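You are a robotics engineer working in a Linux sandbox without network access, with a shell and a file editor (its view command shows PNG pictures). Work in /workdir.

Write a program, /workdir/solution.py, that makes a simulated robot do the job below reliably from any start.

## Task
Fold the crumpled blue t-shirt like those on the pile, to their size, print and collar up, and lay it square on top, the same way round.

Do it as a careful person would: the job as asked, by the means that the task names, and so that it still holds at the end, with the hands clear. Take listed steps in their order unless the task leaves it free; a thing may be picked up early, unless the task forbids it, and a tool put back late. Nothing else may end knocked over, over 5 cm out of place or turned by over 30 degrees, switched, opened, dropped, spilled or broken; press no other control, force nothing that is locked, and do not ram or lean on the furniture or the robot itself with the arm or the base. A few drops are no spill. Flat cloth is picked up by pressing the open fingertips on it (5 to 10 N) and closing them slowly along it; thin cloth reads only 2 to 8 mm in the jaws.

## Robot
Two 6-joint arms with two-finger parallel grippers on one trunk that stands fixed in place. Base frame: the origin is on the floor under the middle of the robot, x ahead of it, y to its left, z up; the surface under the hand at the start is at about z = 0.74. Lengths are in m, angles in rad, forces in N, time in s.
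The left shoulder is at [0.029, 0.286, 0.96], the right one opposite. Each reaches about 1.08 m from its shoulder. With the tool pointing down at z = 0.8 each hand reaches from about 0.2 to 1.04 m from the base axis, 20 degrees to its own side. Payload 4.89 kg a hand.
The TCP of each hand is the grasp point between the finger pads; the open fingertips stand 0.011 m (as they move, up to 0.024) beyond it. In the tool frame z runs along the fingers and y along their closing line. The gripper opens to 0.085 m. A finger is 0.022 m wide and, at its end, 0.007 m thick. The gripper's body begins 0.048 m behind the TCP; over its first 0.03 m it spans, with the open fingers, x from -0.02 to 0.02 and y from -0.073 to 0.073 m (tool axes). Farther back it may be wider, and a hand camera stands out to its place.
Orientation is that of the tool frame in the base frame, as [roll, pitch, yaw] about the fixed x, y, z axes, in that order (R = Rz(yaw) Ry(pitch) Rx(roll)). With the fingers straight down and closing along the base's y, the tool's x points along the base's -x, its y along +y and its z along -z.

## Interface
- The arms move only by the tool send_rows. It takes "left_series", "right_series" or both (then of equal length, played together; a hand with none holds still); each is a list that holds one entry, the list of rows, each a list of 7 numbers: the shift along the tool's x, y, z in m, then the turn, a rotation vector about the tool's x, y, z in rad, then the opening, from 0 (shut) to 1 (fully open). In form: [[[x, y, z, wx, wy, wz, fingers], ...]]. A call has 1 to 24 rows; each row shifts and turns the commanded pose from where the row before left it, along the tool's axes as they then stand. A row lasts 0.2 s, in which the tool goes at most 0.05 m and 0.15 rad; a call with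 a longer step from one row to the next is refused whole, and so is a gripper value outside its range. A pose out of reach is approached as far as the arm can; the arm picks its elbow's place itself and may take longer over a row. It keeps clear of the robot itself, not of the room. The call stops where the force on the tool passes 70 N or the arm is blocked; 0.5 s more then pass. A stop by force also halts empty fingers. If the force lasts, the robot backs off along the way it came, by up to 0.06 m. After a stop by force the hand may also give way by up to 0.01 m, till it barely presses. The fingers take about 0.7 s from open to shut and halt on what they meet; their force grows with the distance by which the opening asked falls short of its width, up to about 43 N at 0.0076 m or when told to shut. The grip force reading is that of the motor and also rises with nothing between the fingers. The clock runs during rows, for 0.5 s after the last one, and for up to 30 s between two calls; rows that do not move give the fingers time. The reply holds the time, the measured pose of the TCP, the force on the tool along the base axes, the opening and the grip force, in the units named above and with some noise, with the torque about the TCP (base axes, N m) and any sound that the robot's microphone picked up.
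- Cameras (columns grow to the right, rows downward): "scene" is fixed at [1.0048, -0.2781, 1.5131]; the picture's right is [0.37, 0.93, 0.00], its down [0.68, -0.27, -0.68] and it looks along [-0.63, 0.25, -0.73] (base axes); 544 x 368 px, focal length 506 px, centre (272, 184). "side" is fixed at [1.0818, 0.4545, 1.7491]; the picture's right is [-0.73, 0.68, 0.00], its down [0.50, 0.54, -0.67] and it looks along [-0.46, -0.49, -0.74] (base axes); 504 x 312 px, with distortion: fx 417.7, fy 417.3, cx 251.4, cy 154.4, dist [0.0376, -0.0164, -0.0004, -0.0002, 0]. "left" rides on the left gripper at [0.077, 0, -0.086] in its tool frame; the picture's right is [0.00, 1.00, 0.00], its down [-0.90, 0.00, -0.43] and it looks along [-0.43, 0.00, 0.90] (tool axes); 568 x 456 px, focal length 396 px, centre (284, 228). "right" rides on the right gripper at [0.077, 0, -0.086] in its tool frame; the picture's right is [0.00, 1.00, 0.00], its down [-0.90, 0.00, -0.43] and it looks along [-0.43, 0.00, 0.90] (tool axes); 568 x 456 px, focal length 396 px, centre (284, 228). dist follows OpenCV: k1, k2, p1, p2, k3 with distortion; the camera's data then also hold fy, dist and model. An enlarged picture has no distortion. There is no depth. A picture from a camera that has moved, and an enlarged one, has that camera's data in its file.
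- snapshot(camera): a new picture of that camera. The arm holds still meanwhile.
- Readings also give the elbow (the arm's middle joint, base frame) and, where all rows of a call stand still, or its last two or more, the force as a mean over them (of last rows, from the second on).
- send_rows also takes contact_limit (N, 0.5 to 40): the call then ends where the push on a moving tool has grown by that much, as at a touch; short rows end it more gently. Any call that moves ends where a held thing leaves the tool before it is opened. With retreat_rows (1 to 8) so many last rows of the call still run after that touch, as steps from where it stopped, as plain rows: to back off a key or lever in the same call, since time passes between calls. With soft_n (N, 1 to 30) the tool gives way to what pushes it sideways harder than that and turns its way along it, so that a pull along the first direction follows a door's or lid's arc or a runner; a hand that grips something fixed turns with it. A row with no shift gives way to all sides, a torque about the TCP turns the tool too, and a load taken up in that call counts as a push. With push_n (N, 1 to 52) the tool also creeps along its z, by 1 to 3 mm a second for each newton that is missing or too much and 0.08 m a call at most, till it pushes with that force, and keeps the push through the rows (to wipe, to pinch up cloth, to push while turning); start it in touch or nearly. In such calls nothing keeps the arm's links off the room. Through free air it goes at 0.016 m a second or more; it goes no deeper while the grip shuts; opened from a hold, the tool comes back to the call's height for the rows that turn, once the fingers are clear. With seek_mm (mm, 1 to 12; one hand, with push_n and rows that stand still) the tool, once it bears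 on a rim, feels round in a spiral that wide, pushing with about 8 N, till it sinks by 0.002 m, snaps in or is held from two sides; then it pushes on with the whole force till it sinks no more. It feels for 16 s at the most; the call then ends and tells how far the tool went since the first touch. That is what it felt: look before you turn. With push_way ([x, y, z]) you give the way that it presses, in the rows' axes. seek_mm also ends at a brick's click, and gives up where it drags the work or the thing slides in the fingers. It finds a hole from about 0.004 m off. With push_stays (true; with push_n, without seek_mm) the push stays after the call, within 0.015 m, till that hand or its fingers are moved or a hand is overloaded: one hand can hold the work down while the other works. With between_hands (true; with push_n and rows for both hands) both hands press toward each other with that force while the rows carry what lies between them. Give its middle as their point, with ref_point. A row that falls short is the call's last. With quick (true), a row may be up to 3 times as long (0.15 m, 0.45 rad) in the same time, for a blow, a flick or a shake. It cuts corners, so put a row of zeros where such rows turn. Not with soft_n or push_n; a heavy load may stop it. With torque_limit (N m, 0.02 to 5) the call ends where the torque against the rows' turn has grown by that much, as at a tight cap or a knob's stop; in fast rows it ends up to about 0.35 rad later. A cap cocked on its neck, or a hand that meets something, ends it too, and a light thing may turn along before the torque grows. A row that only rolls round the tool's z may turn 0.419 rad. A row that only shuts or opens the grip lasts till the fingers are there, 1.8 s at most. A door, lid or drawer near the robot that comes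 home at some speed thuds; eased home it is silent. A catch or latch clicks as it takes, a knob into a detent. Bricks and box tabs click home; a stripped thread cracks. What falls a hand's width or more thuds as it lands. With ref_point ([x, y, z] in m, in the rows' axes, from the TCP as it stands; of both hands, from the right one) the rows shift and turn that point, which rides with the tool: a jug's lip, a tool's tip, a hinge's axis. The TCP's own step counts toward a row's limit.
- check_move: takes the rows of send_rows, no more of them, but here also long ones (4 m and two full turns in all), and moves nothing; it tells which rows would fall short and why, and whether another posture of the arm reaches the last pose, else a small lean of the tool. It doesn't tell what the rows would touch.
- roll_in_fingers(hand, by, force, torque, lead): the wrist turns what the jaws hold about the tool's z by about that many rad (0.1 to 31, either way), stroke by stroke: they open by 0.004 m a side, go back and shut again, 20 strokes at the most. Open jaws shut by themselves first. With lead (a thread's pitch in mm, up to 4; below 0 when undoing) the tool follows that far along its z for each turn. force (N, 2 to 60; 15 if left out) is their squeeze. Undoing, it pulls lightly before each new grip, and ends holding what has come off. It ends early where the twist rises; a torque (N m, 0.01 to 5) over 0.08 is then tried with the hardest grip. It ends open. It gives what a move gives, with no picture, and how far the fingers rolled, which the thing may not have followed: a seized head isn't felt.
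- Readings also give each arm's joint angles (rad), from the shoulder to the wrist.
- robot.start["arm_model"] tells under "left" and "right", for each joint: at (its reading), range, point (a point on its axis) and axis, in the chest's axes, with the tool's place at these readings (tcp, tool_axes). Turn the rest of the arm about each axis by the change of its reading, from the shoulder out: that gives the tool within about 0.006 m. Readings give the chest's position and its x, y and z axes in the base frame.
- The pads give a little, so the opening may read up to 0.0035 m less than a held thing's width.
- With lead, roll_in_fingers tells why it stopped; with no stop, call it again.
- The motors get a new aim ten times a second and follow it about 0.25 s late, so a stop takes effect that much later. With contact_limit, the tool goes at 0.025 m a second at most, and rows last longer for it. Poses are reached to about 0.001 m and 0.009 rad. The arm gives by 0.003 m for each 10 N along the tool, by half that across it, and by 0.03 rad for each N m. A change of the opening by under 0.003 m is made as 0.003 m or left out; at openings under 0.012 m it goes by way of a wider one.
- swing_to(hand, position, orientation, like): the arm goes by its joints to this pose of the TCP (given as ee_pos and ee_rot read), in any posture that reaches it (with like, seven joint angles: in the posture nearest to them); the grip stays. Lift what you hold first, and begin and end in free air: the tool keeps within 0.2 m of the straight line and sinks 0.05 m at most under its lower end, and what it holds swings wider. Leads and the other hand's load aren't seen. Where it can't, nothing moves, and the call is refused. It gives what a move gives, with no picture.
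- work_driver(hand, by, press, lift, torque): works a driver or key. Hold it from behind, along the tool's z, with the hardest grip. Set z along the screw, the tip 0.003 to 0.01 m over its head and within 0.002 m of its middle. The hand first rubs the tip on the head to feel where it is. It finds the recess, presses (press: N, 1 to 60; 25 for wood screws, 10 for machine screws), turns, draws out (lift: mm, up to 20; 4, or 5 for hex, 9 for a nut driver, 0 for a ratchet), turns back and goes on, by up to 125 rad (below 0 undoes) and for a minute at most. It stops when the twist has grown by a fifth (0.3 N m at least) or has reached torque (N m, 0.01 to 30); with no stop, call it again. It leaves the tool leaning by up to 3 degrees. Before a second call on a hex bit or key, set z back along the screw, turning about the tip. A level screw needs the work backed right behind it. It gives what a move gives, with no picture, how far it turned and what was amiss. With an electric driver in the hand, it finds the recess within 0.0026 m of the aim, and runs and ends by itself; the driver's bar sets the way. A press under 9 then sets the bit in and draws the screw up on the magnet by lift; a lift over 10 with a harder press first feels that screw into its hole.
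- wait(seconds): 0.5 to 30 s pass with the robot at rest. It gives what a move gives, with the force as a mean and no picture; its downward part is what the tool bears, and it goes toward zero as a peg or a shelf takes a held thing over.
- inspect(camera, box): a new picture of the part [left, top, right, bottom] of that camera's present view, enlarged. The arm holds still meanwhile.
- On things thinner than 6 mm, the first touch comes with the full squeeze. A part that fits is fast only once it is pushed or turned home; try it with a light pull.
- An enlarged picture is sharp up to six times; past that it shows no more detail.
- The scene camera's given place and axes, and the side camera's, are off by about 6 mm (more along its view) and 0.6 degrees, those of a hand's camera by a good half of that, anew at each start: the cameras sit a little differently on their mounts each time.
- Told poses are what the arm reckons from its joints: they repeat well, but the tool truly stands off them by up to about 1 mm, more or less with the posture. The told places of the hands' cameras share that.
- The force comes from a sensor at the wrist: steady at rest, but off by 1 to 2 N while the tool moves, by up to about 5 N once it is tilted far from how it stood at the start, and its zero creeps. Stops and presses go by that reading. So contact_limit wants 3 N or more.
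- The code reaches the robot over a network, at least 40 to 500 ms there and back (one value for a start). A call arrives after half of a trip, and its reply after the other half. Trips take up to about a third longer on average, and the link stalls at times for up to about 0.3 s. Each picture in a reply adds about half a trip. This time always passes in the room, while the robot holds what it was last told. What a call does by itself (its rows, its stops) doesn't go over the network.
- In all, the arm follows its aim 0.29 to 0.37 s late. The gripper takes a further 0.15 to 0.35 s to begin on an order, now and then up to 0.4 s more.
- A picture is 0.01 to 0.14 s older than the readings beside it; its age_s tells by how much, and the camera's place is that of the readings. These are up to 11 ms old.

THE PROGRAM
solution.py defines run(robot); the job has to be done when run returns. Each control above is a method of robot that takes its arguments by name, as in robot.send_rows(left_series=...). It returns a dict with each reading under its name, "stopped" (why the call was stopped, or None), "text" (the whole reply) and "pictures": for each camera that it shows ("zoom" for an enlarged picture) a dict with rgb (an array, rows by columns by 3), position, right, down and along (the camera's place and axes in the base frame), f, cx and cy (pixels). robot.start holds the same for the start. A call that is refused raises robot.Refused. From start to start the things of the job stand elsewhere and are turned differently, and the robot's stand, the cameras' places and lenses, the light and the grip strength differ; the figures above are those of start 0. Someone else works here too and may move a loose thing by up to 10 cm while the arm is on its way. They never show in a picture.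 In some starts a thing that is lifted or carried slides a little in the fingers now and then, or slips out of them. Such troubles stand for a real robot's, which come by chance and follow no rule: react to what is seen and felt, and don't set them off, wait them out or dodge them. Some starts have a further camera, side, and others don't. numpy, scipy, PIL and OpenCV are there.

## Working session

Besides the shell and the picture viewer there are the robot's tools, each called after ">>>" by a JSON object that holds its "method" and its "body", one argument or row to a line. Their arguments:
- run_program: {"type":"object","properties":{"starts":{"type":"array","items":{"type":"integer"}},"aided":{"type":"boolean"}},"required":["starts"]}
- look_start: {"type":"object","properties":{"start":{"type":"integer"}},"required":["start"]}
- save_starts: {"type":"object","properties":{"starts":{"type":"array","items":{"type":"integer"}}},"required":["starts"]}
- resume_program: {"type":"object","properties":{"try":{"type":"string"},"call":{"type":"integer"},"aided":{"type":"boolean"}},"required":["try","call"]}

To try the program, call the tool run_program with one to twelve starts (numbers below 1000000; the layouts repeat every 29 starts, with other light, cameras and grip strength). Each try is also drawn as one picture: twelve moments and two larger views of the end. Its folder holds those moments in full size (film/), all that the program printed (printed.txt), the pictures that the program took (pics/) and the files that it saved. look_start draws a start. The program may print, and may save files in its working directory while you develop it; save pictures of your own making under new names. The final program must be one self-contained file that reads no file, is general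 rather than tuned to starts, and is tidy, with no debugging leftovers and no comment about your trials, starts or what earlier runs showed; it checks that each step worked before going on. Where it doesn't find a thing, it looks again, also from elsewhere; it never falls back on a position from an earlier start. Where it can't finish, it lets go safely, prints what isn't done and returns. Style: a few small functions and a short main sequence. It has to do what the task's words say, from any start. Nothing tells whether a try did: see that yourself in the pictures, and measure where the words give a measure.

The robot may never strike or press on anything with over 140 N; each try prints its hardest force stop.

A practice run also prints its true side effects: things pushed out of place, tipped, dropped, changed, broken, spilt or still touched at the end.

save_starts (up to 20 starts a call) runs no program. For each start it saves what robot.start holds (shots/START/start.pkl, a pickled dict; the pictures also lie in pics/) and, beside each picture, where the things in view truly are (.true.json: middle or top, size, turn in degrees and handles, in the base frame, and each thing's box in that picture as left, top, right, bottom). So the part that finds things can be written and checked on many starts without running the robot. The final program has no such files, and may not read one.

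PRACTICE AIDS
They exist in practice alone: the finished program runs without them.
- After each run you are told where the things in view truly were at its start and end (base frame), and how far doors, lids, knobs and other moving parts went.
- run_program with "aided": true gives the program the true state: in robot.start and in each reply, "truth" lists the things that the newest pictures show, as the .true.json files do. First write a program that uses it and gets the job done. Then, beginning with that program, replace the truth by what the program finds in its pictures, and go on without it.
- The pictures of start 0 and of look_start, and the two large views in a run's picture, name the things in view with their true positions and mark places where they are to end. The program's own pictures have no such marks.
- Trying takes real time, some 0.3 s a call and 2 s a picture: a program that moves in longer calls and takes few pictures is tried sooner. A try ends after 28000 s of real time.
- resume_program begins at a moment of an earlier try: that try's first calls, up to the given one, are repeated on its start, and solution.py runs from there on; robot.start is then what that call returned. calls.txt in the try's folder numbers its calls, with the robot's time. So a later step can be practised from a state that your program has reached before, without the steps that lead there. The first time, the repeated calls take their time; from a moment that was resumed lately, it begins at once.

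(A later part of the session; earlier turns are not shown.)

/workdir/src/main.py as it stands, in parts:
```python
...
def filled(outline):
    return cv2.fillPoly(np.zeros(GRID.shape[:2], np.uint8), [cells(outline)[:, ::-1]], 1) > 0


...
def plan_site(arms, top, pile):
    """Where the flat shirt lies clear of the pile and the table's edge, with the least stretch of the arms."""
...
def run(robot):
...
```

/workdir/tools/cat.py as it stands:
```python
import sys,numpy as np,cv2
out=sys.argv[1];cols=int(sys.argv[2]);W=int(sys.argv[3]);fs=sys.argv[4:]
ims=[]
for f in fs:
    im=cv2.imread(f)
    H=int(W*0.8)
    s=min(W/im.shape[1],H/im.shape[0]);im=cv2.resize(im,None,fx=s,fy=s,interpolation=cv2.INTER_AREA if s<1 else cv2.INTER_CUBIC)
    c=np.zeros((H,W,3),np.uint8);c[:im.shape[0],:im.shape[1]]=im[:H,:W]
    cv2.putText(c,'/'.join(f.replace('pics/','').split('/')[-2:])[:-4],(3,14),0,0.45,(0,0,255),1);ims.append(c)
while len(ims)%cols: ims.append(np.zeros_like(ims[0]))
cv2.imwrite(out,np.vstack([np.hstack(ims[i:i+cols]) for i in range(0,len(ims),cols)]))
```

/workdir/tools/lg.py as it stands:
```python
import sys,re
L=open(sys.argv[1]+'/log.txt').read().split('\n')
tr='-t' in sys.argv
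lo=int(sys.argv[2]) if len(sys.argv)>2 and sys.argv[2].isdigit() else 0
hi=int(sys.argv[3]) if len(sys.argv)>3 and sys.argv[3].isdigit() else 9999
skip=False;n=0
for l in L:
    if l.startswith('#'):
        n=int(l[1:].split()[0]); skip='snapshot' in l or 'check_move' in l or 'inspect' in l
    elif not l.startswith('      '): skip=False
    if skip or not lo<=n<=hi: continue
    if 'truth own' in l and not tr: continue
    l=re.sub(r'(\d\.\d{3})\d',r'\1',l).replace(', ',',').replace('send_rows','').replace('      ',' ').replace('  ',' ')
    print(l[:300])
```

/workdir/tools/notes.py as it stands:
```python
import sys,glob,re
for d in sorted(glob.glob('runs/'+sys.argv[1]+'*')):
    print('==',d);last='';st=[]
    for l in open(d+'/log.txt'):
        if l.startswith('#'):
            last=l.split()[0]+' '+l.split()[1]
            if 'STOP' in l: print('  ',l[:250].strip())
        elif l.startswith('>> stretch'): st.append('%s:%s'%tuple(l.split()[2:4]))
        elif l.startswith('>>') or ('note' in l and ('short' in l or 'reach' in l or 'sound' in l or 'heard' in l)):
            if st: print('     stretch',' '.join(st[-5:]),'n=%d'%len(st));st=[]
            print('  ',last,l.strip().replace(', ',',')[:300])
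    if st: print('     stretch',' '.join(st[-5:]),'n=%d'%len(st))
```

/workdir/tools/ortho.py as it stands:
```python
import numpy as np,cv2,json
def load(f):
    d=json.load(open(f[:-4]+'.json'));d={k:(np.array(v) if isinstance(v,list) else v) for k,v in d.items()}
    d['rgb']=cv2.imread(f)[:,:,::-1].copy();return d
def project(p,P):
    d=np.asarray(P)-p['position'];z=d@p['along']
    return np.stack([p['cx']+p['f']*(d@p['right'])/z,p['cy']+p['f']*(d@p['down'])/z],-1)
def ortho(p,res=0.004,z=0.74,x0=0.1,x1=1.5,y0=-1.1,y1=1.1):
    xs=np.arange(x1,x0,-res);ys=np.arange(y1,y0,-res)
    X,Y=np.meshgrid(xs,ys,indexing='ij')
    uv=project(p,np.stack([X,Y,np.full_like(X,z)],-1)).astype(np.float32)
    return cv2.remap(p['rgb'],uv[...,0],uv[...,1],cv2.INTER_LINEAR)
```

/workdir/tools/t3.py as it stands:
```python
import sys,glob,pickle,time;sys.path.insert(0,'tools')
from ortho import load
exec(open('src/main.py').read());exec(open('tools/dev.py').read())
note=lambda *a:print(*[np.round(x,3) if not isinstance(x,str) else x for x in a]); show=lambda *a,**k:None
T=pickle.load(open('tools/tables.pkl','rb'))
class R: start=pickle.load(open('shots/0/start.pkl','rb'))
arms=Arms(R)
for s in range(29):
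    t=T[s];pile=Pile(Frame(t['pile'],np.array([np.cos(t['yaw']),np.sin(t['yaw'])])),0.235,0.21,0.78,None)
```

```bash
cd /workdir && cat >> tools/t3.py <<'E'
    print(s,end=' ');plan_site(arms,filled(t['box']),pile)
E
python tools/t3.py | tr '\n' ';'
```

```text
0 site [0.67 0.1 ] 0.0 0.949;1 site [0.76 0.16] 0.646 1.059;2 site [0.56 0.1 ] -0.0 0.854;3 site [0.61 0.26] -0.0 0.989;4 site [0.67 0.  ] -0.0 0.905;5 site [0.72 0.12] 0.409 1.004;6 site [0.76 0.  ] 0.0 0.988;7 site [0.67 0.04] -0.0 0.921;8 site [0.76 0.1 ] -0.0 1.029;9 site [0.71 0.  ] -0.407 0.943;10 site [0.61 0.16] -0.0 0.929;11 site [0.67 0.09] 0.409 0.945;12 site [0.56 0.09] -0.0 0.849;13 site [0.56 0.02] 0.57 0.816;14 site [0.66 0.28] -0.0 1.04;15 site [0.56 0.17] -0.0 0.894;16 site [0.56 0.08] -0.0 0.844;17 site [0.56 0.  ] -0.0 0.805;18 site [0.66 0.14] -0.0 0.96;19 site [0.57 0.  ] -0.0 0.814;20 site [0.67 0.14] -0.0 0.969;21 site [0.56 0.07] -0.0 0.839;22 site [0.88 0.19] 45.0 1.249;23 site [0.71 0.  ] -0.0 0.942;24 site [0.56 0.06] 0.327 0.835;25 site [0.56 0.03] -0.0 0.819;26 site [0.76 0.03] -0.0 0.999;27 site [0.61 0.  ] -0.0 0.85;28 site [0.57 0.2 ] 0.325 0.921;
```

>>> {"method": "run_program", "body": {
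  "starts": [16,24,12,2,21,13],
  "aided": true
}}

```text
start 16: the program ran to its end; ended at 178 s after 105 calls; force stops 0; side effects: visitor tee is still touched; picture: runs/019_start16/film.png
truly, at the start (base frame, m): blue t-shirt middle [0.464, -0.023, 0.766], its own corners (two of the hem, then the upper outer ends) [[0.415, -0.056, 0.746], [0.431, -0.005, 0.742], [0.48, -0.054, 0.741], [0.434, 0.12, 0.747]], the middle of its top edge [0.496, 0.023, 0.742], 20% lying open; folded blue t-shirt middle [0.53, -0.34, 0.771], turned -92.0 degrees; folded blue t-shirt middle [0.527, -0.351, 0.75], turned -95.0 degrees
truly, at the end (base frame, m): blue t-shirt middle [0.572, 0.05, 0.746], its own corners (two of the hem, then the upper outer ends) [[0.78, 0.215, 0.741], [0.699, -0.064, 0.749], [0.484, -0.11, 0.741], [0.458, 0.247, 0.741]], the middle of its top edge [0.362, 0.012, 0.742], 78% lying open; folded blue t-shirt middle [0.53, -0.34, 0.771], turned -92.0 degrees
the fingers missed the cloth
the fingers missed the cloth

start 24: the program ran to its end; ended at 110 s after 55 calls; force stops 0; side effects: visitor tee is still touched; picture: runs/019_start24/film.png
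truly, at the start (base frame, m): blue t-shirt middle [0.534, -0.08, 0.766], its own corners (two of the hem, then the upper outer ends) [[0.483, -0.111, 0.746], [0.502, -0.061, 0.742], [0.548, -0.112, 0.741], [0.511, 0.064, 0.747]], the middle of its top edge [0.568, -0.036, 0.742], 20% lying open; folded blue t-shirt middle [0.6, -0.321, 0.771], turned -92.0 degrees; folded blue t-shirt middle [0.598, -0.331, 0.75], turned -94.0 degrees
truly, at the end (base frame, m): blue t-shirt middle [0.531, 0.084, 0.745], its own corners (two of the hem, then the upper outer ends) [[0.788, 0.253, 0.745], [0.783, -0.076, 0.746], [0.433, -0.126, 0.741], [0.466, 0.28, 0.741]], the middle of its top edge [0.312, 0.089, 0.742], 92% lying open; folded blue t-shirt middle [0.6, -0.321, 0.771], turned -92.0 degrees; folded blue t-shirt middle [0.598, -0.331, 0.75], turned -94.0 degrees
not done: the fingers missed the cloth

start 12: the program ran to its end; ended at 108 s after 56 calls; force stops 0; side effects: none; picture: runs/019_start12/film.png
truly, at the start (base frame, m): blue t-shirt middle [0.528, 0.049, 0.766], its own corners (two of the hem, then the upper outer ends) [[0.47, 0.035, 0.746], [0.504, 0.077, 0.742], [0.533, 0.015, 0.741], [0.55, 0.194, 0.747]], the middle of its top edge [0.574, 0.081, 0.742], 20% lying open; folded blue t-shirt middle [0.544, -0.306, 0.771], turned -78.0 degrees; folded blue t-shirt middle [0.546, -0.307, 0.75], turned -81.0 degrees
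truly, at the end (base frame, m): blue t-shirt middle [0.445, 0.047, 0.747], its own corners (two of the hem, then the upper outer ends) [[0.607, 0.061, 0.75], [0.433, -0.16, 0.746], [0.577, -0.135, 0.746], [0.373, 0.337, 0.744]], the middle of its top edge [0.555, 0.14, 0.742], 55% lying open; folded blue t-shirt middle [0.544, -0.306, 0.771], turned -78.0 degrees; folded blue t-shirt middle [0.546, -0.307, 0.75], turned -81.0 degrees

start 2: the program ran to its end; ended at 222 s after 119 calls; force stops 1, the hardest at 70 N; side effects: visitor tee is still touched; picture: runs/019_start2/film.png
truly, at the start (base frame, m): blue t-shirt middle [0.439, 0.058, 0.766], its own corners (two of the hem, then the upper outer ends) [[0.38, 0.057, 0.746], [0.422, 0.091, 0.742], [0.436, 0.023, 0.741], [0.492, 0.194, 0.747]], the middle of its top edge [0.491, 0.079, 0.742], 20% lying open; folded blue t-shirt middle [0.537, -0.308, 0.771], turned -87.0 degrees; folded blue t-shirt middle [0.536, -0.315, 0.75], turned -90.0 degrees
truly, at the end (base frame, m): blue t-shirt middle [0.524, 0.109, 0.748], its own corners (two of the hem, then the upper outer ends) [[0.742, 0.252, 0.751], [0.754, 0.042, 0.748], [0.419, 0.036, 0.761], [0.423, 0.183, 0.765]], the middle of its top edge [0.307, 0.113, 0.742], 58% lying open; folded blue t-shirt middle [0.542, -0.307, 0.771], turned -87.0 degrees; folded blue t-shirt middle [0.537, -0.316, 0.75], turned -90.0 degrees
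not done: the fingers missed the cloth

start 21: the program ran to its end; ended at 111 s after 61 calls; force stops 0; side effects: visitor tee is still touched; picture: runs/019_start21/film.png
truly, at the start (base frame, m): blue t-shirt middle [0.462, -0.048, 0.766], its own corners (two of the hem, then the upper outer ends) [[0.406, -0.069, 0.746], [0.435, -0.023, 0.742], [0.471, -0.082, 0.741], [0.467, 0.098, 0.747]], the middle of its top edge [0.504, -0.011, 0.742], 21% lying open; folded blue t-shirt middle [0.443, -0.344, 0.771], turned -89.0 degrees; folded blue t-shirt middle [0.441, -0.352, 0.75], turned -92.0 degrees
truly, at the end (base frame, m): blue t-shirt middle [0.524, 0.095, 0.746], its own corners (two of the hem, then the upper outer ends) [[0.776, 0.245, 0.746], [0.75, -0.079, 0.741], [0.452, 0.013, 0.766], [0.434, 0.251, 0.741]], the middle of its top edge [0.304, 0.076, 0.742], 77% lying open; folded blue t-shirt middle [0.443, -0.344, 0.771], turned -89.0 degrees; folded blue t-shirt middle [0.441, -0.352, 0.75], turned -92.0 degrees
not done: the fingers missed the cloth

start 13: the program ran to its end; ended at 161 s after 74 calls; force stops 0; side effects: visitor tee is still touched; picture: runs/019_start13/film.png
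truly, at the start (base frame, m): blue t-shirt middle [0.546, 0.04, 0.766], its own corners (two of the hem, then the upper outer ends) [[0.5, 0.001, 0.746], [0.511, 0.054, 0.742], [0.565, 0.011, 0.741], [0.501, 0.179, 0.747]], the middle of its top edge [0.573, 0.088, 0.742], 20% lying open; folded blue t-shirt middle [0.548, -0.422, 0.771], turned -107.0 degrees; folded blue t-shirt middle [0.544, -0.43, 0.75], turned -110.0 degrees
truly, at the end (base frame, m): blue t-shirt middle [0.531, 0.059, 0.747], its own corners (two of the hem, then the upper outer ends) [[0.787, 0.189, 0.749], [0.759, -0.116, 0.743], [0.43, 0.006, 0.75], [0.466, 0.224, 0.741]], the middle of its top edge [0.311, 0.043, 0.742], 75% lying open; folded blue t-shirt middle [0.548, -0.422, 0.771], turned -107.0 degrees; folded blue t-shirt middle [0.544, -0.43, 0.75], turned -110.0 degrees
not done: the fingers missed the cloth
```

```bash
cd /workdir && python tools/notes.py 019; grep -h "push_n" runs/019*/log.txt | sed -E 's/send_rows|\{.push_n.: 7\}|, //g; s/F\[[^]]*\]//g' | cut -c1-150
```

```text
== runs/019_start12
    >> layout 12 {'two': 1,'snap': 1}
   #7 t=None >> pile [0.529,-0.312] 10.141 0.233 0.207 0.779 [-0.033,0.006]
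   #7 t=None >> site [0.56,0.09] -0.0 0.849
     stretch 0.424:0.57 0.448:1.5 0.472:1.86 0.496:4.4 n=4
   #30 t=None >> hem? 0.345 0.063 1.0 3.327 0.458
   #30 t=None >> cuffs 0.354
   #30 t=None >> SETBACK the second sleeve does not show
     stretch 0.412:0.23 0.436:0.28 0.46:0.34 0.484:0.69 0.508:3.08 n=5
   #55 t=None >> hem? 0.337 0.051 1.0 4.764 0.486
   #55 t=None >> cuffs 0.332
   #55 t=None >> SETBACK the second sleeve does not show
== runs/019_start13
    >> layout 13 {'two': 0,'snap': 1}
   #7 t=None >> pile [0.54,-0.426] -18.435 0.235 0.208 0.771 [-0.034,0.007]
   #7 t=None >> site [0.56,0.02] 0.528 0.816
     stretch 0.455:0.671 0.479:0.732 0.503:1.492 0.527:2.54 0.551:4.929 n=6
   #32 t=None >> hem? 0.341 0.032 0.994 12.366 0.465
   #32 t=None >> cuffs 0.466
     stretch 0.416:-0.396 0.44:0.853 0.464:0.773 0.488:0.642 0.512:3.015 n=5
   #47 t=None >> hem? 0.336 0.003 1.0 2.198 0.35
     stretch 0.278:-0.681 0.29:0.243 0.302:0.469 0.314:0.758 0.326:1.844 n=5
   #62 t=None >> flat 0.341 0.47 -3.115 -3.058
   #62 t=None >> misfit 0.0 0.0 False
   #74 t=161.2 >> SETBACK the fingers missed the cloth
== runs/019_start16
    >> layout 16 {'two': 2,'snap': 1}
   #7 t=None >> pile [0.52,-0.341] -1.907 0.235 0.205 0.777 [-0.033,0.009]
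   #7 t=None >> site [0.56,0.07] -0.0 0.839
     stretch 0.423:0.97 0.447:1.2 0.471:1.64 0.495:2.9 0.519:6.65 n=5
   #31 t=None >> hem? 0.333 0.052 1.0 7.936 0.493
   #31 t=None >> cuffs 0.339
   #31 t=None >> SETBACK the second sleeve does not show
     stretch 0.439:0.65 0.463:1.26 0.487:1.71 0.511:2.31 0.535:3.8 n=6
   #57 t=None >> hem? 0.344 0.038 1.0 5.677 0.444
   #57 t=None >> cuffs 0.391
     stretch 0.341:0.65 0.365:0.97 0.389:0.71 0.413:1.4 0.437:3.7 n=5
   #72 t=None >> hem? 0.334 0.015 1.0 -2.058 0.358
     stretch 0.302:1.71 0.314:1.3 0.326:1.84 0.338:2.63 0.35:4.15 n=7
   #89 t=None >> flat 0.353 0.432 10.809 7.28
   #89 t=None >> misfit 84.16 0.72 False
   #89 t=None >> hem? 0.354 0.002 1.0 -1.295 0.379
   #94 t=163.5 >> MISS
   #94 t=163.5 >> hem? 0.354 0.002 1.0 -1.295 0.379
   #99 t=169.9 >> MISS
   #99 t=169.9 >> hem? 0.354 0.002 1.0 -1.295 0.379
   #104 t=176.3 >> SETBACK the fingers missed the cloth
== runs/019_start2
    >> layout 2 {'two': 0,'snap': 1}
   #7 t=None >> pile [0.521,-0.311] 1.317 0.235 0.206 0.77 [-0.033,0.006]
   #7 t=None >> site [0.56,0.1] -0.0 0.854
     stretch 0.415:0.72 0.439:1.37 0.463:1.61 0.487:3.65 n=4
   #30 t=None >> hem? 0.302 0.004 1.0 -18.914 0.357
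   #32 t=None >> hem? 0.301 0.001 1.0 -19.398 0.354
   #33 t=59.2 real=9/273 send_rows [14]  STOP:stopped in row 14 (right hand): the force on the tool passed its limit at 70 N (the readings are from after the stop); the commanded pose is now the measured one L [0.6208, 0.112, 0.7964] F[0.4, 0.3, -0.1] g
   #33 t=59.2 >> SETBACK stopped in row 14 (right hand): the force on the tool passed its limit at 70 N (the readings are from after the stop); the commanded pose is now the measured one
     stretch 0.43:0.56 0.454:1.21 0.478:1.38 0.502:1.7 0.526:3.77 n=6
   #59 t=None >> hem? 0.331 0.037 1.0 11.514 0.453
   #59 t=None >> cuffs 0.448
     stretch 0.422:1.12 0.446:1.45 0.47:1.38 0.494:2.62 0.518:6.96 n=6
   #75 t=None >> hem? 0.342 0.001 1.0 2.01 0.348
     stretch 0.292:0.79 0.304:0.98 0.316:2.15 0.328:2.86 0.34:5.9 n=6
   #91 t=None >> flat 0.342 0.481 -0.462 -1.978
   #91 t=None >> misfit 0.0 0.0 False
   #107 t=None >> edge [0.0,-0.106] -2.772 -0.105
   #119 t=221.9 >> SETBACK the fingers missed the cloth
== runs/019_start21
    >> layout 21 {'two': 0,'snap': 1}
   #7 t=None >> pile [0.436,-0.344] -0.0 0.236 0.205 0.774 [-0.034,0.007]
   #7 t=None >> site [0.56,0.07] -0.0 0.839
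     stretch 0.42:0.59 0.444:0.4 0.468:0.52 0.492:2.14 0.516:4.29 n=5
   #31 t=None >> hem? 0.325 0.006 1.0 -7.781 0.351
   #33 t=None >> hem? 0.322 0.006 1.0 -7.125 0.351
     stretch 0.286:0.49 0.298:0.67 0.31:0.82 0.322:2.03 0.334:4.17 n=6
   #49 t=None >> flat 0.347 0.488 -0.139 -0.13
   #49 t=None >> misfit 0.0 0.0 False
   #61 t=110.5 >> SETBACK the fingers missed the cloth
== runs/019_start24
    >> layout 24 {'two': 1,'snap': 1}
   #7 t=None >> pile [0.586,-0.323] -1.245 0.235 0.206 0.785 [-0.033,0.009]
   #7 t=None >> site [0.56,0.08] -0.0 0.844
     stretch 0.451:1.58 0.475:1.56 0.499:1.81 0.523:3.04 0.547:6.18 n=6
   #32 t=None >> hem? 0.335 0.009 1.0 -7.888 0.35
   #34 t=None >> hem? 0.334 0.006 1.0 -6.53 0.347
     stretch 0.285:0.57 0.297:0.47 0.309:1.1 0.321:2.1 0.333:3.36 n=6
   #50 t=None >> flat 0.345 0.472 -2.742 -0.244
   #50 t=None >> misfit 0.0 0.0 False
   #55 t=110.2 >> SETBACK the fingers missed the cloth
#11 t=16.4 real=13/30  [7]   L [0.54360.16560.7667]  gap 0.0024 32.0
#19 t=35.7 real=11/123  [7]   R [0.45010.02480.7686]  gap 0.0032 31.5
#35 t=67.7 real=14/273  [7]   L [0.36970.30520.7663]  gap 0.0024 31.6
#43 t=83.8 real=12/361  [7]   R [0.39850.06060.7678]  gap 0.0024 31.7
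#11 t=20.7 real=14/31  [7]   L [0.48980.15010.7663]  gap 0.0023 24.7
#19 t=39.5 real=11/122  [7]   R [0.4492-0.05640.7693]  gap 0.0036 24.7
#34 t=73.9 real=20/288  [7]   L [0.3610.25090.7664]  gap 0.0023 24.3 | R [0.6063-0.1420.7667]  gap 0.0036 7.4
#49 t=106.8 real=10/442  [7]   L [0.68510.14390.7661]  gap 0.0023 24.4 | R [0.7003-0.1590.7666]  gap 0.0023 24.5
#64 t=140.0 real=11/548  [7]   R [0.3993-0.15420.7675]  gap 0.0036 25.0
#72 t=158.3 real=11/614  [7]   R [0.7539-0.13320.7677]  gap 0.0 20.1
#11 t=15.4 real=12/26  [7]   L [0.4280.09950.7662]  gap 0.0025 25.7
#19 t=31.0 real=16/113  [7]   R [0.42990.00810.7697]  gap 0.0043 6.9
#36 t=60.2 real=12/253  [7]   L [0.35220.27330.7679]  gap 0.0025 26.1
#44 t=75.6 real=10/342  [7]   R [0.44780.0180.7675]  gap 0.0028 25.2
#59 t=102.7 real=10/458  [7]   L [0.35960.28930.7676]  gap 0.0025 26.3 | R [0.5724-0.040.7666]  gap 0.0025 26.0
#74 t=128.4 real=12/555  [7]   L [0.68310.21750.7678]  gap 0.0019 25.5 | R [0.672-0.0870.7693]  gap 0.0025 25.4
#91 t=161.0 real=10/673  [7]   L [0.76780.23920.7672]  gap 0.0025 26.1 | R [0.7607-0.09090.7687]  gap 0.0 18.9
#96 t=167.4 real=9/703  [7]   L [0.76720.23790.7674]  gap 0.0019 26.1 | R [0.761-0.090.7671]  gap 0.0 20.9
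#101 t=173.7 real=10/730  [7]   L [0.7680.23830.7676]  gap 0.0012 26.0 | R [0.7598-0.08980.7675]  gap 0.0003 25.8
#11 t=17.2 real=13/29  [7]   L [0.47430.17090.7663]  gap 0.0027 22.3
#19 t=32.7 real=14/117  [7]   R [0.47790.03970.7714]  gap 0.0041 22.9
#38 t=71.1 real=17/302  [7]   L [0.37360.30670.7664]  gap 0.0024 23.3
#46 t=87.1 real=16/396  [7]   R [0.43750.06260.7671]  gap 0.0027 22.8
#61 t=116.0 real=12/509  [7]   L [0.360.31530.7679]  gap 0.0027 22.3 | R [0.6009-0.06360.7659]  gap 0.0027 23.0
#77 t=145.0 real=10/625  [7]   L [0.68460.24470.7666]  gap 0.0027 23.1 | R [0.6934-0.0580.7656]  gap 0.0024 22.3
#93 t=174.2 real=10/717  [7]   R [0.3985-0.06640.7678]  gap 0.0032 22.8
#101 t=189.1 real=6/765  [7]   R [0.7636-0.05170.7657]  gap 0.0016 22.9
#109 t=204.5 real=11/801  [7]   L [0.46290.29420.7678]  gap 0.0035 22.4
#117 t=219.9 real=7/846  [7]   L [0.75720.24910.7664]  gap 0.0 18.8
#11 t=16.2 real=13/28  [7]   L [0.45520.07880.7664]  gap 0.002 36.9
#19 t=33.9 real=10/119  [7]   R [0.5173-0.00160.7661]  gap 0.0028 37.0
#35 t=63.2 real=15/261  [7]   L [0.66860.15190.7664]  gap 0.0024 36.7 | R [0.6312-0.14330.7662]  gap 0.002 37.3
#51 t=92.7 real=10/385  [7]   R [0.4526-0.12820.7675]  gap 0.0024 36.1
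#59 t=108.3 real=11/442  [7]   R [0.7634-0.08570.7657]  gap 0.0008 36.6
#11 t=19.5 real=13/29  [7]   L [0.50250.04110.766]  gap 0.0019 34.7
#19 t=37.3 real=12/117  [7]   R [0.49290.0010.7657]  gap 0.0022 34.7
#36 t=71.8 real=12/268  [7]   L [0.66820.18420.7666]  gap 0.0022 34.6 | R [0.6352-0.1150.766]  gap 0.0019 34.7
#52 t=106.9 real=19/409  [7]   L [0.7572-0.080.7659]  gap 0.0007 34.8 | R [0.4276-0.15280.7661]  gap 0.0015 34.8
```

```bash
cd /workdir && python tools/lg.py runs/019_start2 31 34 | cut -c1-420;  python tools/cat.py view/a.png 5 390 runs/019_start12/d0{3,4,5,6,7}*.png runs/019_start16/d0{3,4,6,7,8}*.png runs/019_start2/d0{4,5}*.png runs/019_start2/d1{1,2,3,4,5}*.png runs/019_start21/d0{4,6,8}*.png; ls runs/019_start2 runs/019_start2/pics | grep png | tr '\n' ' '
```

```text
#31 t=55.3 real=1/263 [1]  L [0.407,0.099,1.294] F[0.0,0.6,0.1] gap 0.085 0.0 | R [0.449,-0.299,1.074] F[0.2,0.3,-0.6] gap 0.024 0.0
>> hem? 0.301 0.001 1.0 -19.398 0.354
#33 t=59.2 real=9/273 [14] STOP:stopped in row 14 (right hand): the force on the tool passed its limit at 70 N (the readings are from after the stop); the commanded pose is now the measured one L [0.620,0.112,0.796] F[0.4,0.3,-0.1] gap 0.036 0.1 | R [0.517,-0.192,0.800] F[-1.2,0.7,5.3] gap 0.036 0.5
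 note stops so far: 1,the hardest at 70 N / stopped in row 14 (right hand): the force on the tool passed its limit at 70 N (the readings are from after the stop); the commanded pose is now the measured one
>> SETBACK stopped in row 14 (right hand): the force on the tool passed its limit at 70 N (the readings are from after the stop); the commanded pose is now the measured one
#34 t=60.8 real=3/276 [1]  L [0.621,0.112,0.796] F[0.1,0.0,0.0] gap 0.040 0.1 | R [0.516,-0.191,0.800] F[0.4,1.3,1.4] gap 0.040 0.0
 note stops so far: 1,the hardest at 70 N
d01_pile.png d02_heap.png d03_tail.png d04_triangle.png d05_hem.png d06_heap.png d07_tail.png d08_triangle.png d09_hem.png d10_flat.png d11_side.png d12_half.png d13_side.png d14_half.png film.png 000_left.png 000_right.png 000_scene.png 000_side.png 002_left.png 003_right.png 006_right.png 008_right.png 010_left.png 015_left.png 021_right.png 025_right.png 039_left.png 041_left.png 047_left.png 051_left.png 058_right.png 062_right.png 077_left.png 081_left.png 082_right.png 097_left.png 101_left.png 102_right.png 116_left.png 120_right.png 126_left.png 129_right.png 135_left.png 139_left.png 144_left.png 148_left.png [ WARN:0@0.299] global loadsave.cpp:275 findDecoder imread_('runs/019_start2/d15*.png'): can't open/read file: check file path/integrity
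Traceback (most recent call last):
  File "/workdir/tools/cat.py", line 7, in <module>
    s=min(W/im.shape[1],H/im.shape[0]);im=cv2.resize(im,None,fx=s,fy=s,interpolation=cv2.INTER_AREA if s<1 else cv2.INTER_CUBIC)
            ^^^^^^^^
AttributeError: 'NoneType' object has no attribute 'shape'
```

View /workdir/view/a.png

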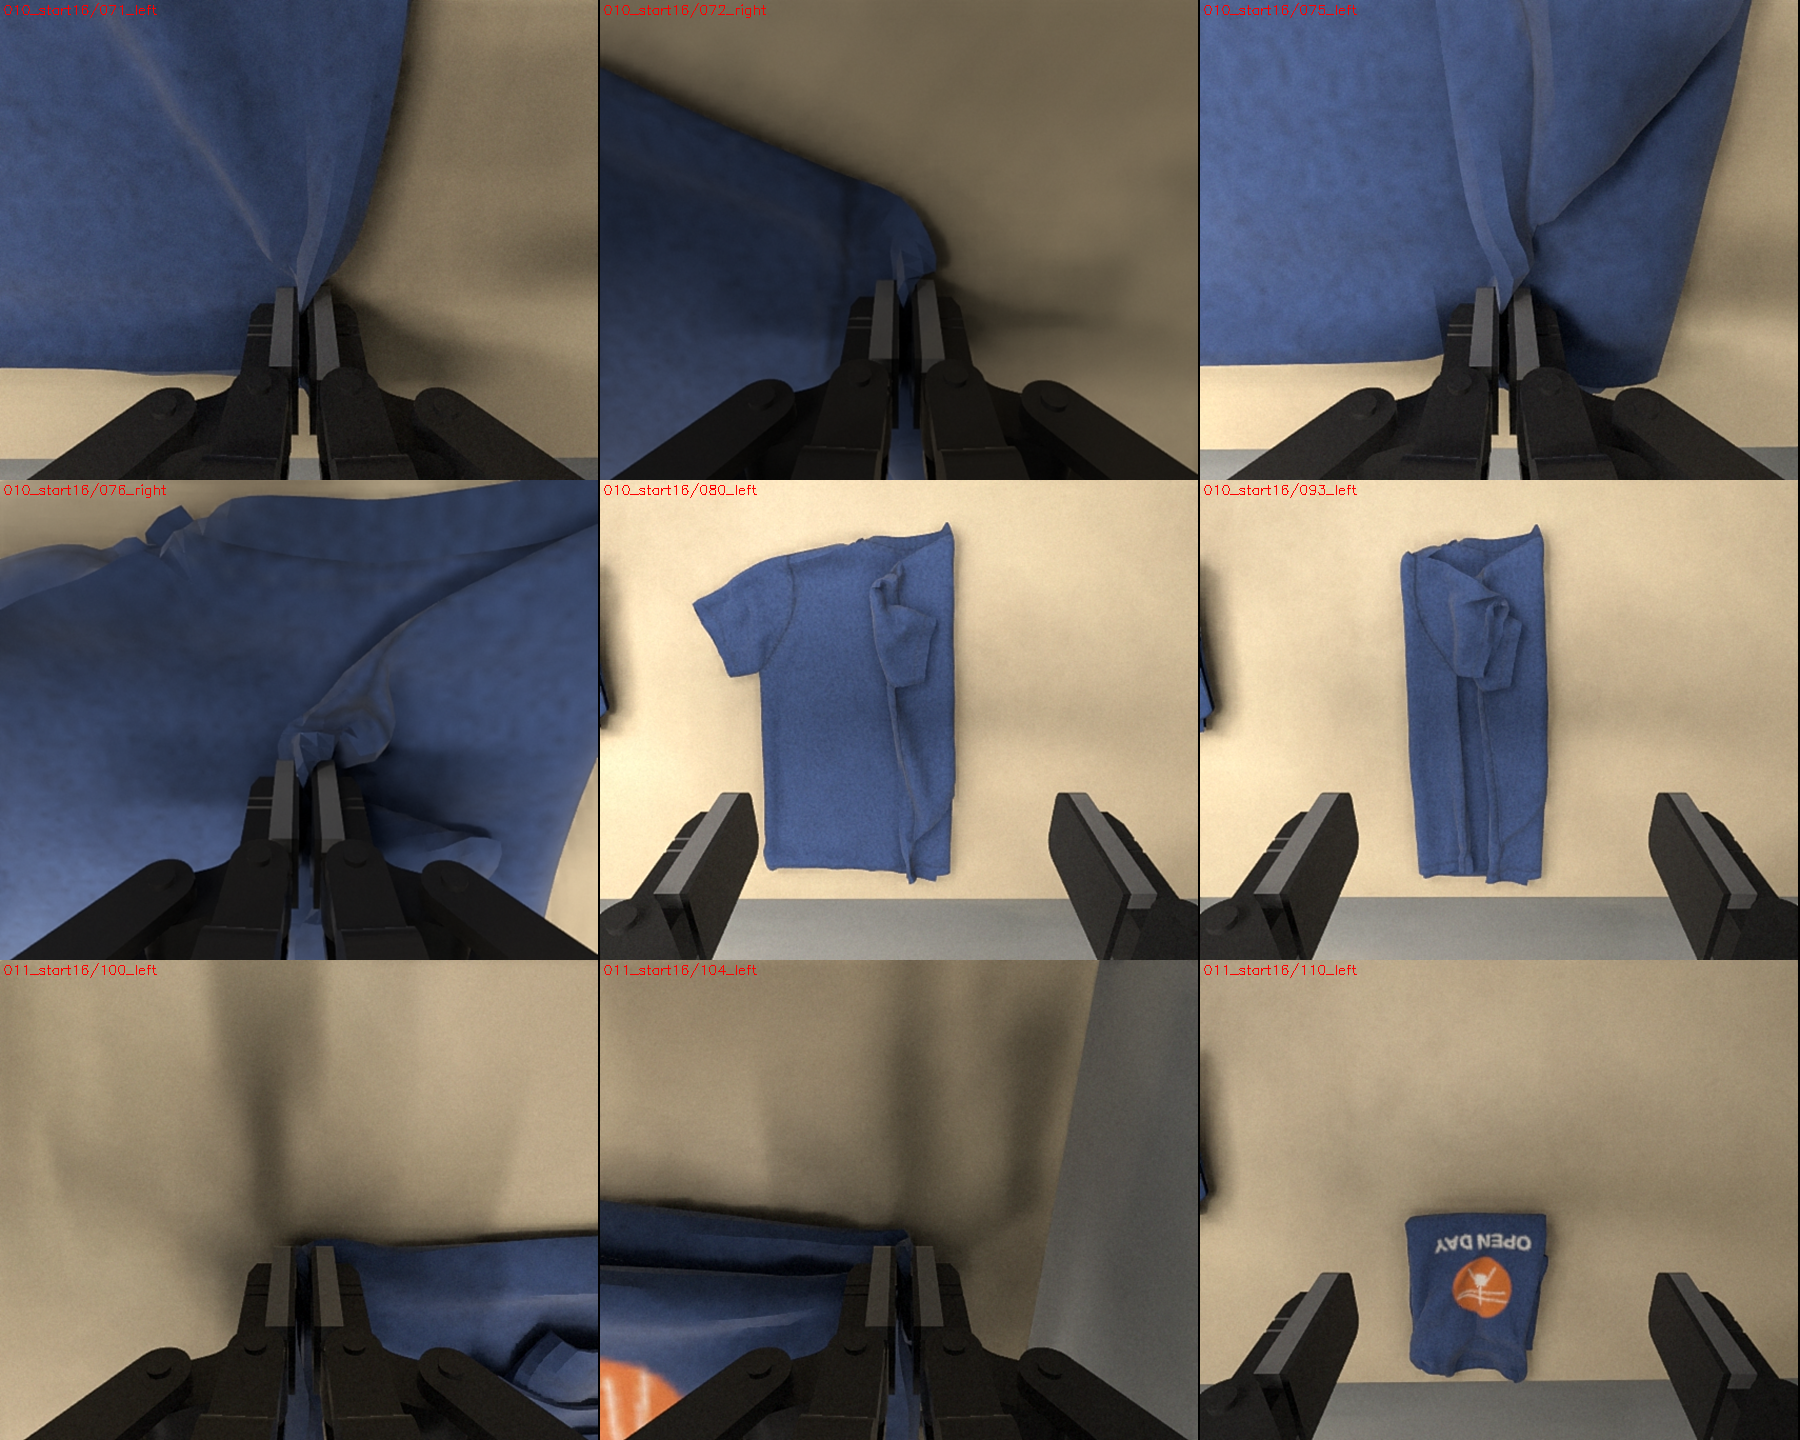

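```bash
cd /workdir && sed -i 's/^for f in fs:/import os\nfor f in [f for f in fs if os.path.exists(f)]:/' tools/cat.py && python tools/cat.py view/a.png 5 390 runs/019_start12/d0{3,4,5,6,7}*.png runs/019_start16/d0{3,4,6,7,8}*.png runs/019_start2/d0{3,5}*.png runs/019_start2/d1{1,2,3,4}*.png runs/019_start21/d0{4,6,8}*.png runs/019_start2/pics/148_left.png
```

```text
(no output)
```

View /workdir/view/a.png

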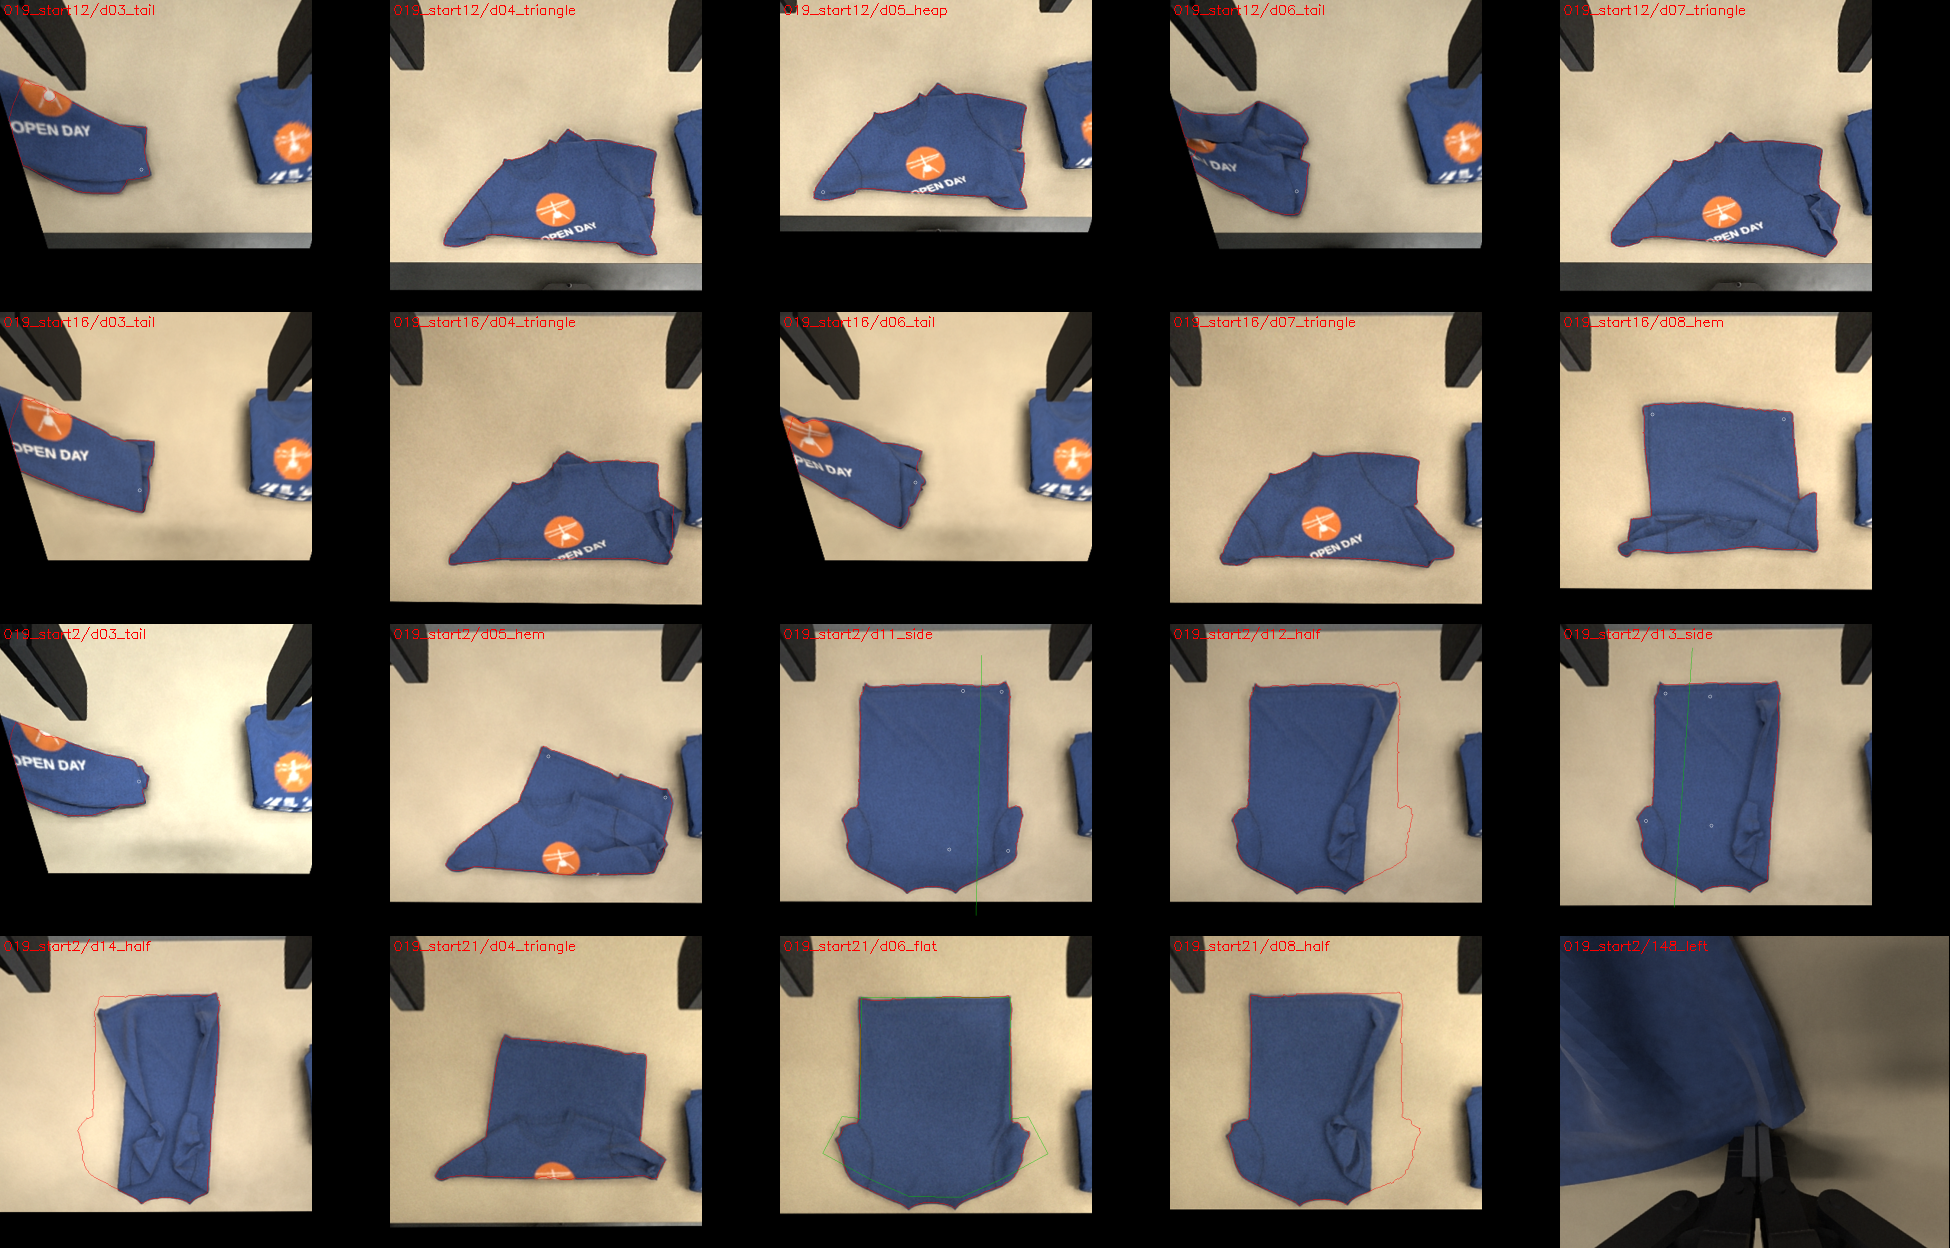

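```bash
cd /workdir && ls runs/019_start16/pics runs/019_start24/pics runs/019_start21/pics runs/019_start13/pics| grep png | tr '\n' ' '; python - <<'E'
import glob,subprocess
L=lambda r:sorted(glob.glob(f'runs/019_start{r}/pics/*png'))
fs=glob.glob('runs/019_start16/d09*')+glob.glob('runs/019_start16/d10*')+L(16)[-6:-4]+L(16)[-1:]+glob.glob('runs/019_start24/d07*')+L(24)[-2:]+L(21)[-1:]+L(21)[-3:-2]+[ 'runs/019_start2/pics/101_left.png','runs/019_start2/pics/129_right.png']
subprocess.run(['python','tools/cat.py','view/a.png','4','450']+fs)
E
```

```text
000_left.png 000_right.png 000_scene.png 000_side.png 002_left.png 003_right.png 006_right.png 008_right.png 011_left.png 015_left.png 022_right.png 026_right.png 042_left.png 046_left.png 047_right.png 062_left.png 066_left.png 067_right.png 081_left.png 085_right.png 091_left.png 095_right.png 000_left.png 000_right.png 000_scene.png 000_side.png 002_left.png 003_right.png 006_right.png 008_right.png 010_right.png 014_left.png 021_right.png 025_right.png 039_left.png 042_left.png 046_left.png 053_right.png 057_right.png 072_left.png 076_left.png 077_right.png 091_left.png 095_left.png 096_right.png 112_left.png 115_left.png 116_right.png 121_left.png 122_right.png 127_left.png 128_right.png 000_left.png 000_right.png 000_scene.png 000_side.png 002_left.png 003_right.png 006_right.png 008_right.png 011_right.png 015_left.png 021_right.png 025_right.png 040_left.png 042_left.png 046_left.png 047_right.png 063_left.png 067_right.png 073_left.png 077_right.png 000_left.png 000_right.png 000_scene.png 000_side.png 002_left.png 003_right.png 006_right.png 008_right.png 011_right.png 015_left.png 022_right.png 026_right.png 042_left.png 044_left.png 048_left.png 049_right.png 065_left.png 069_right.png 070_left.png 
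```

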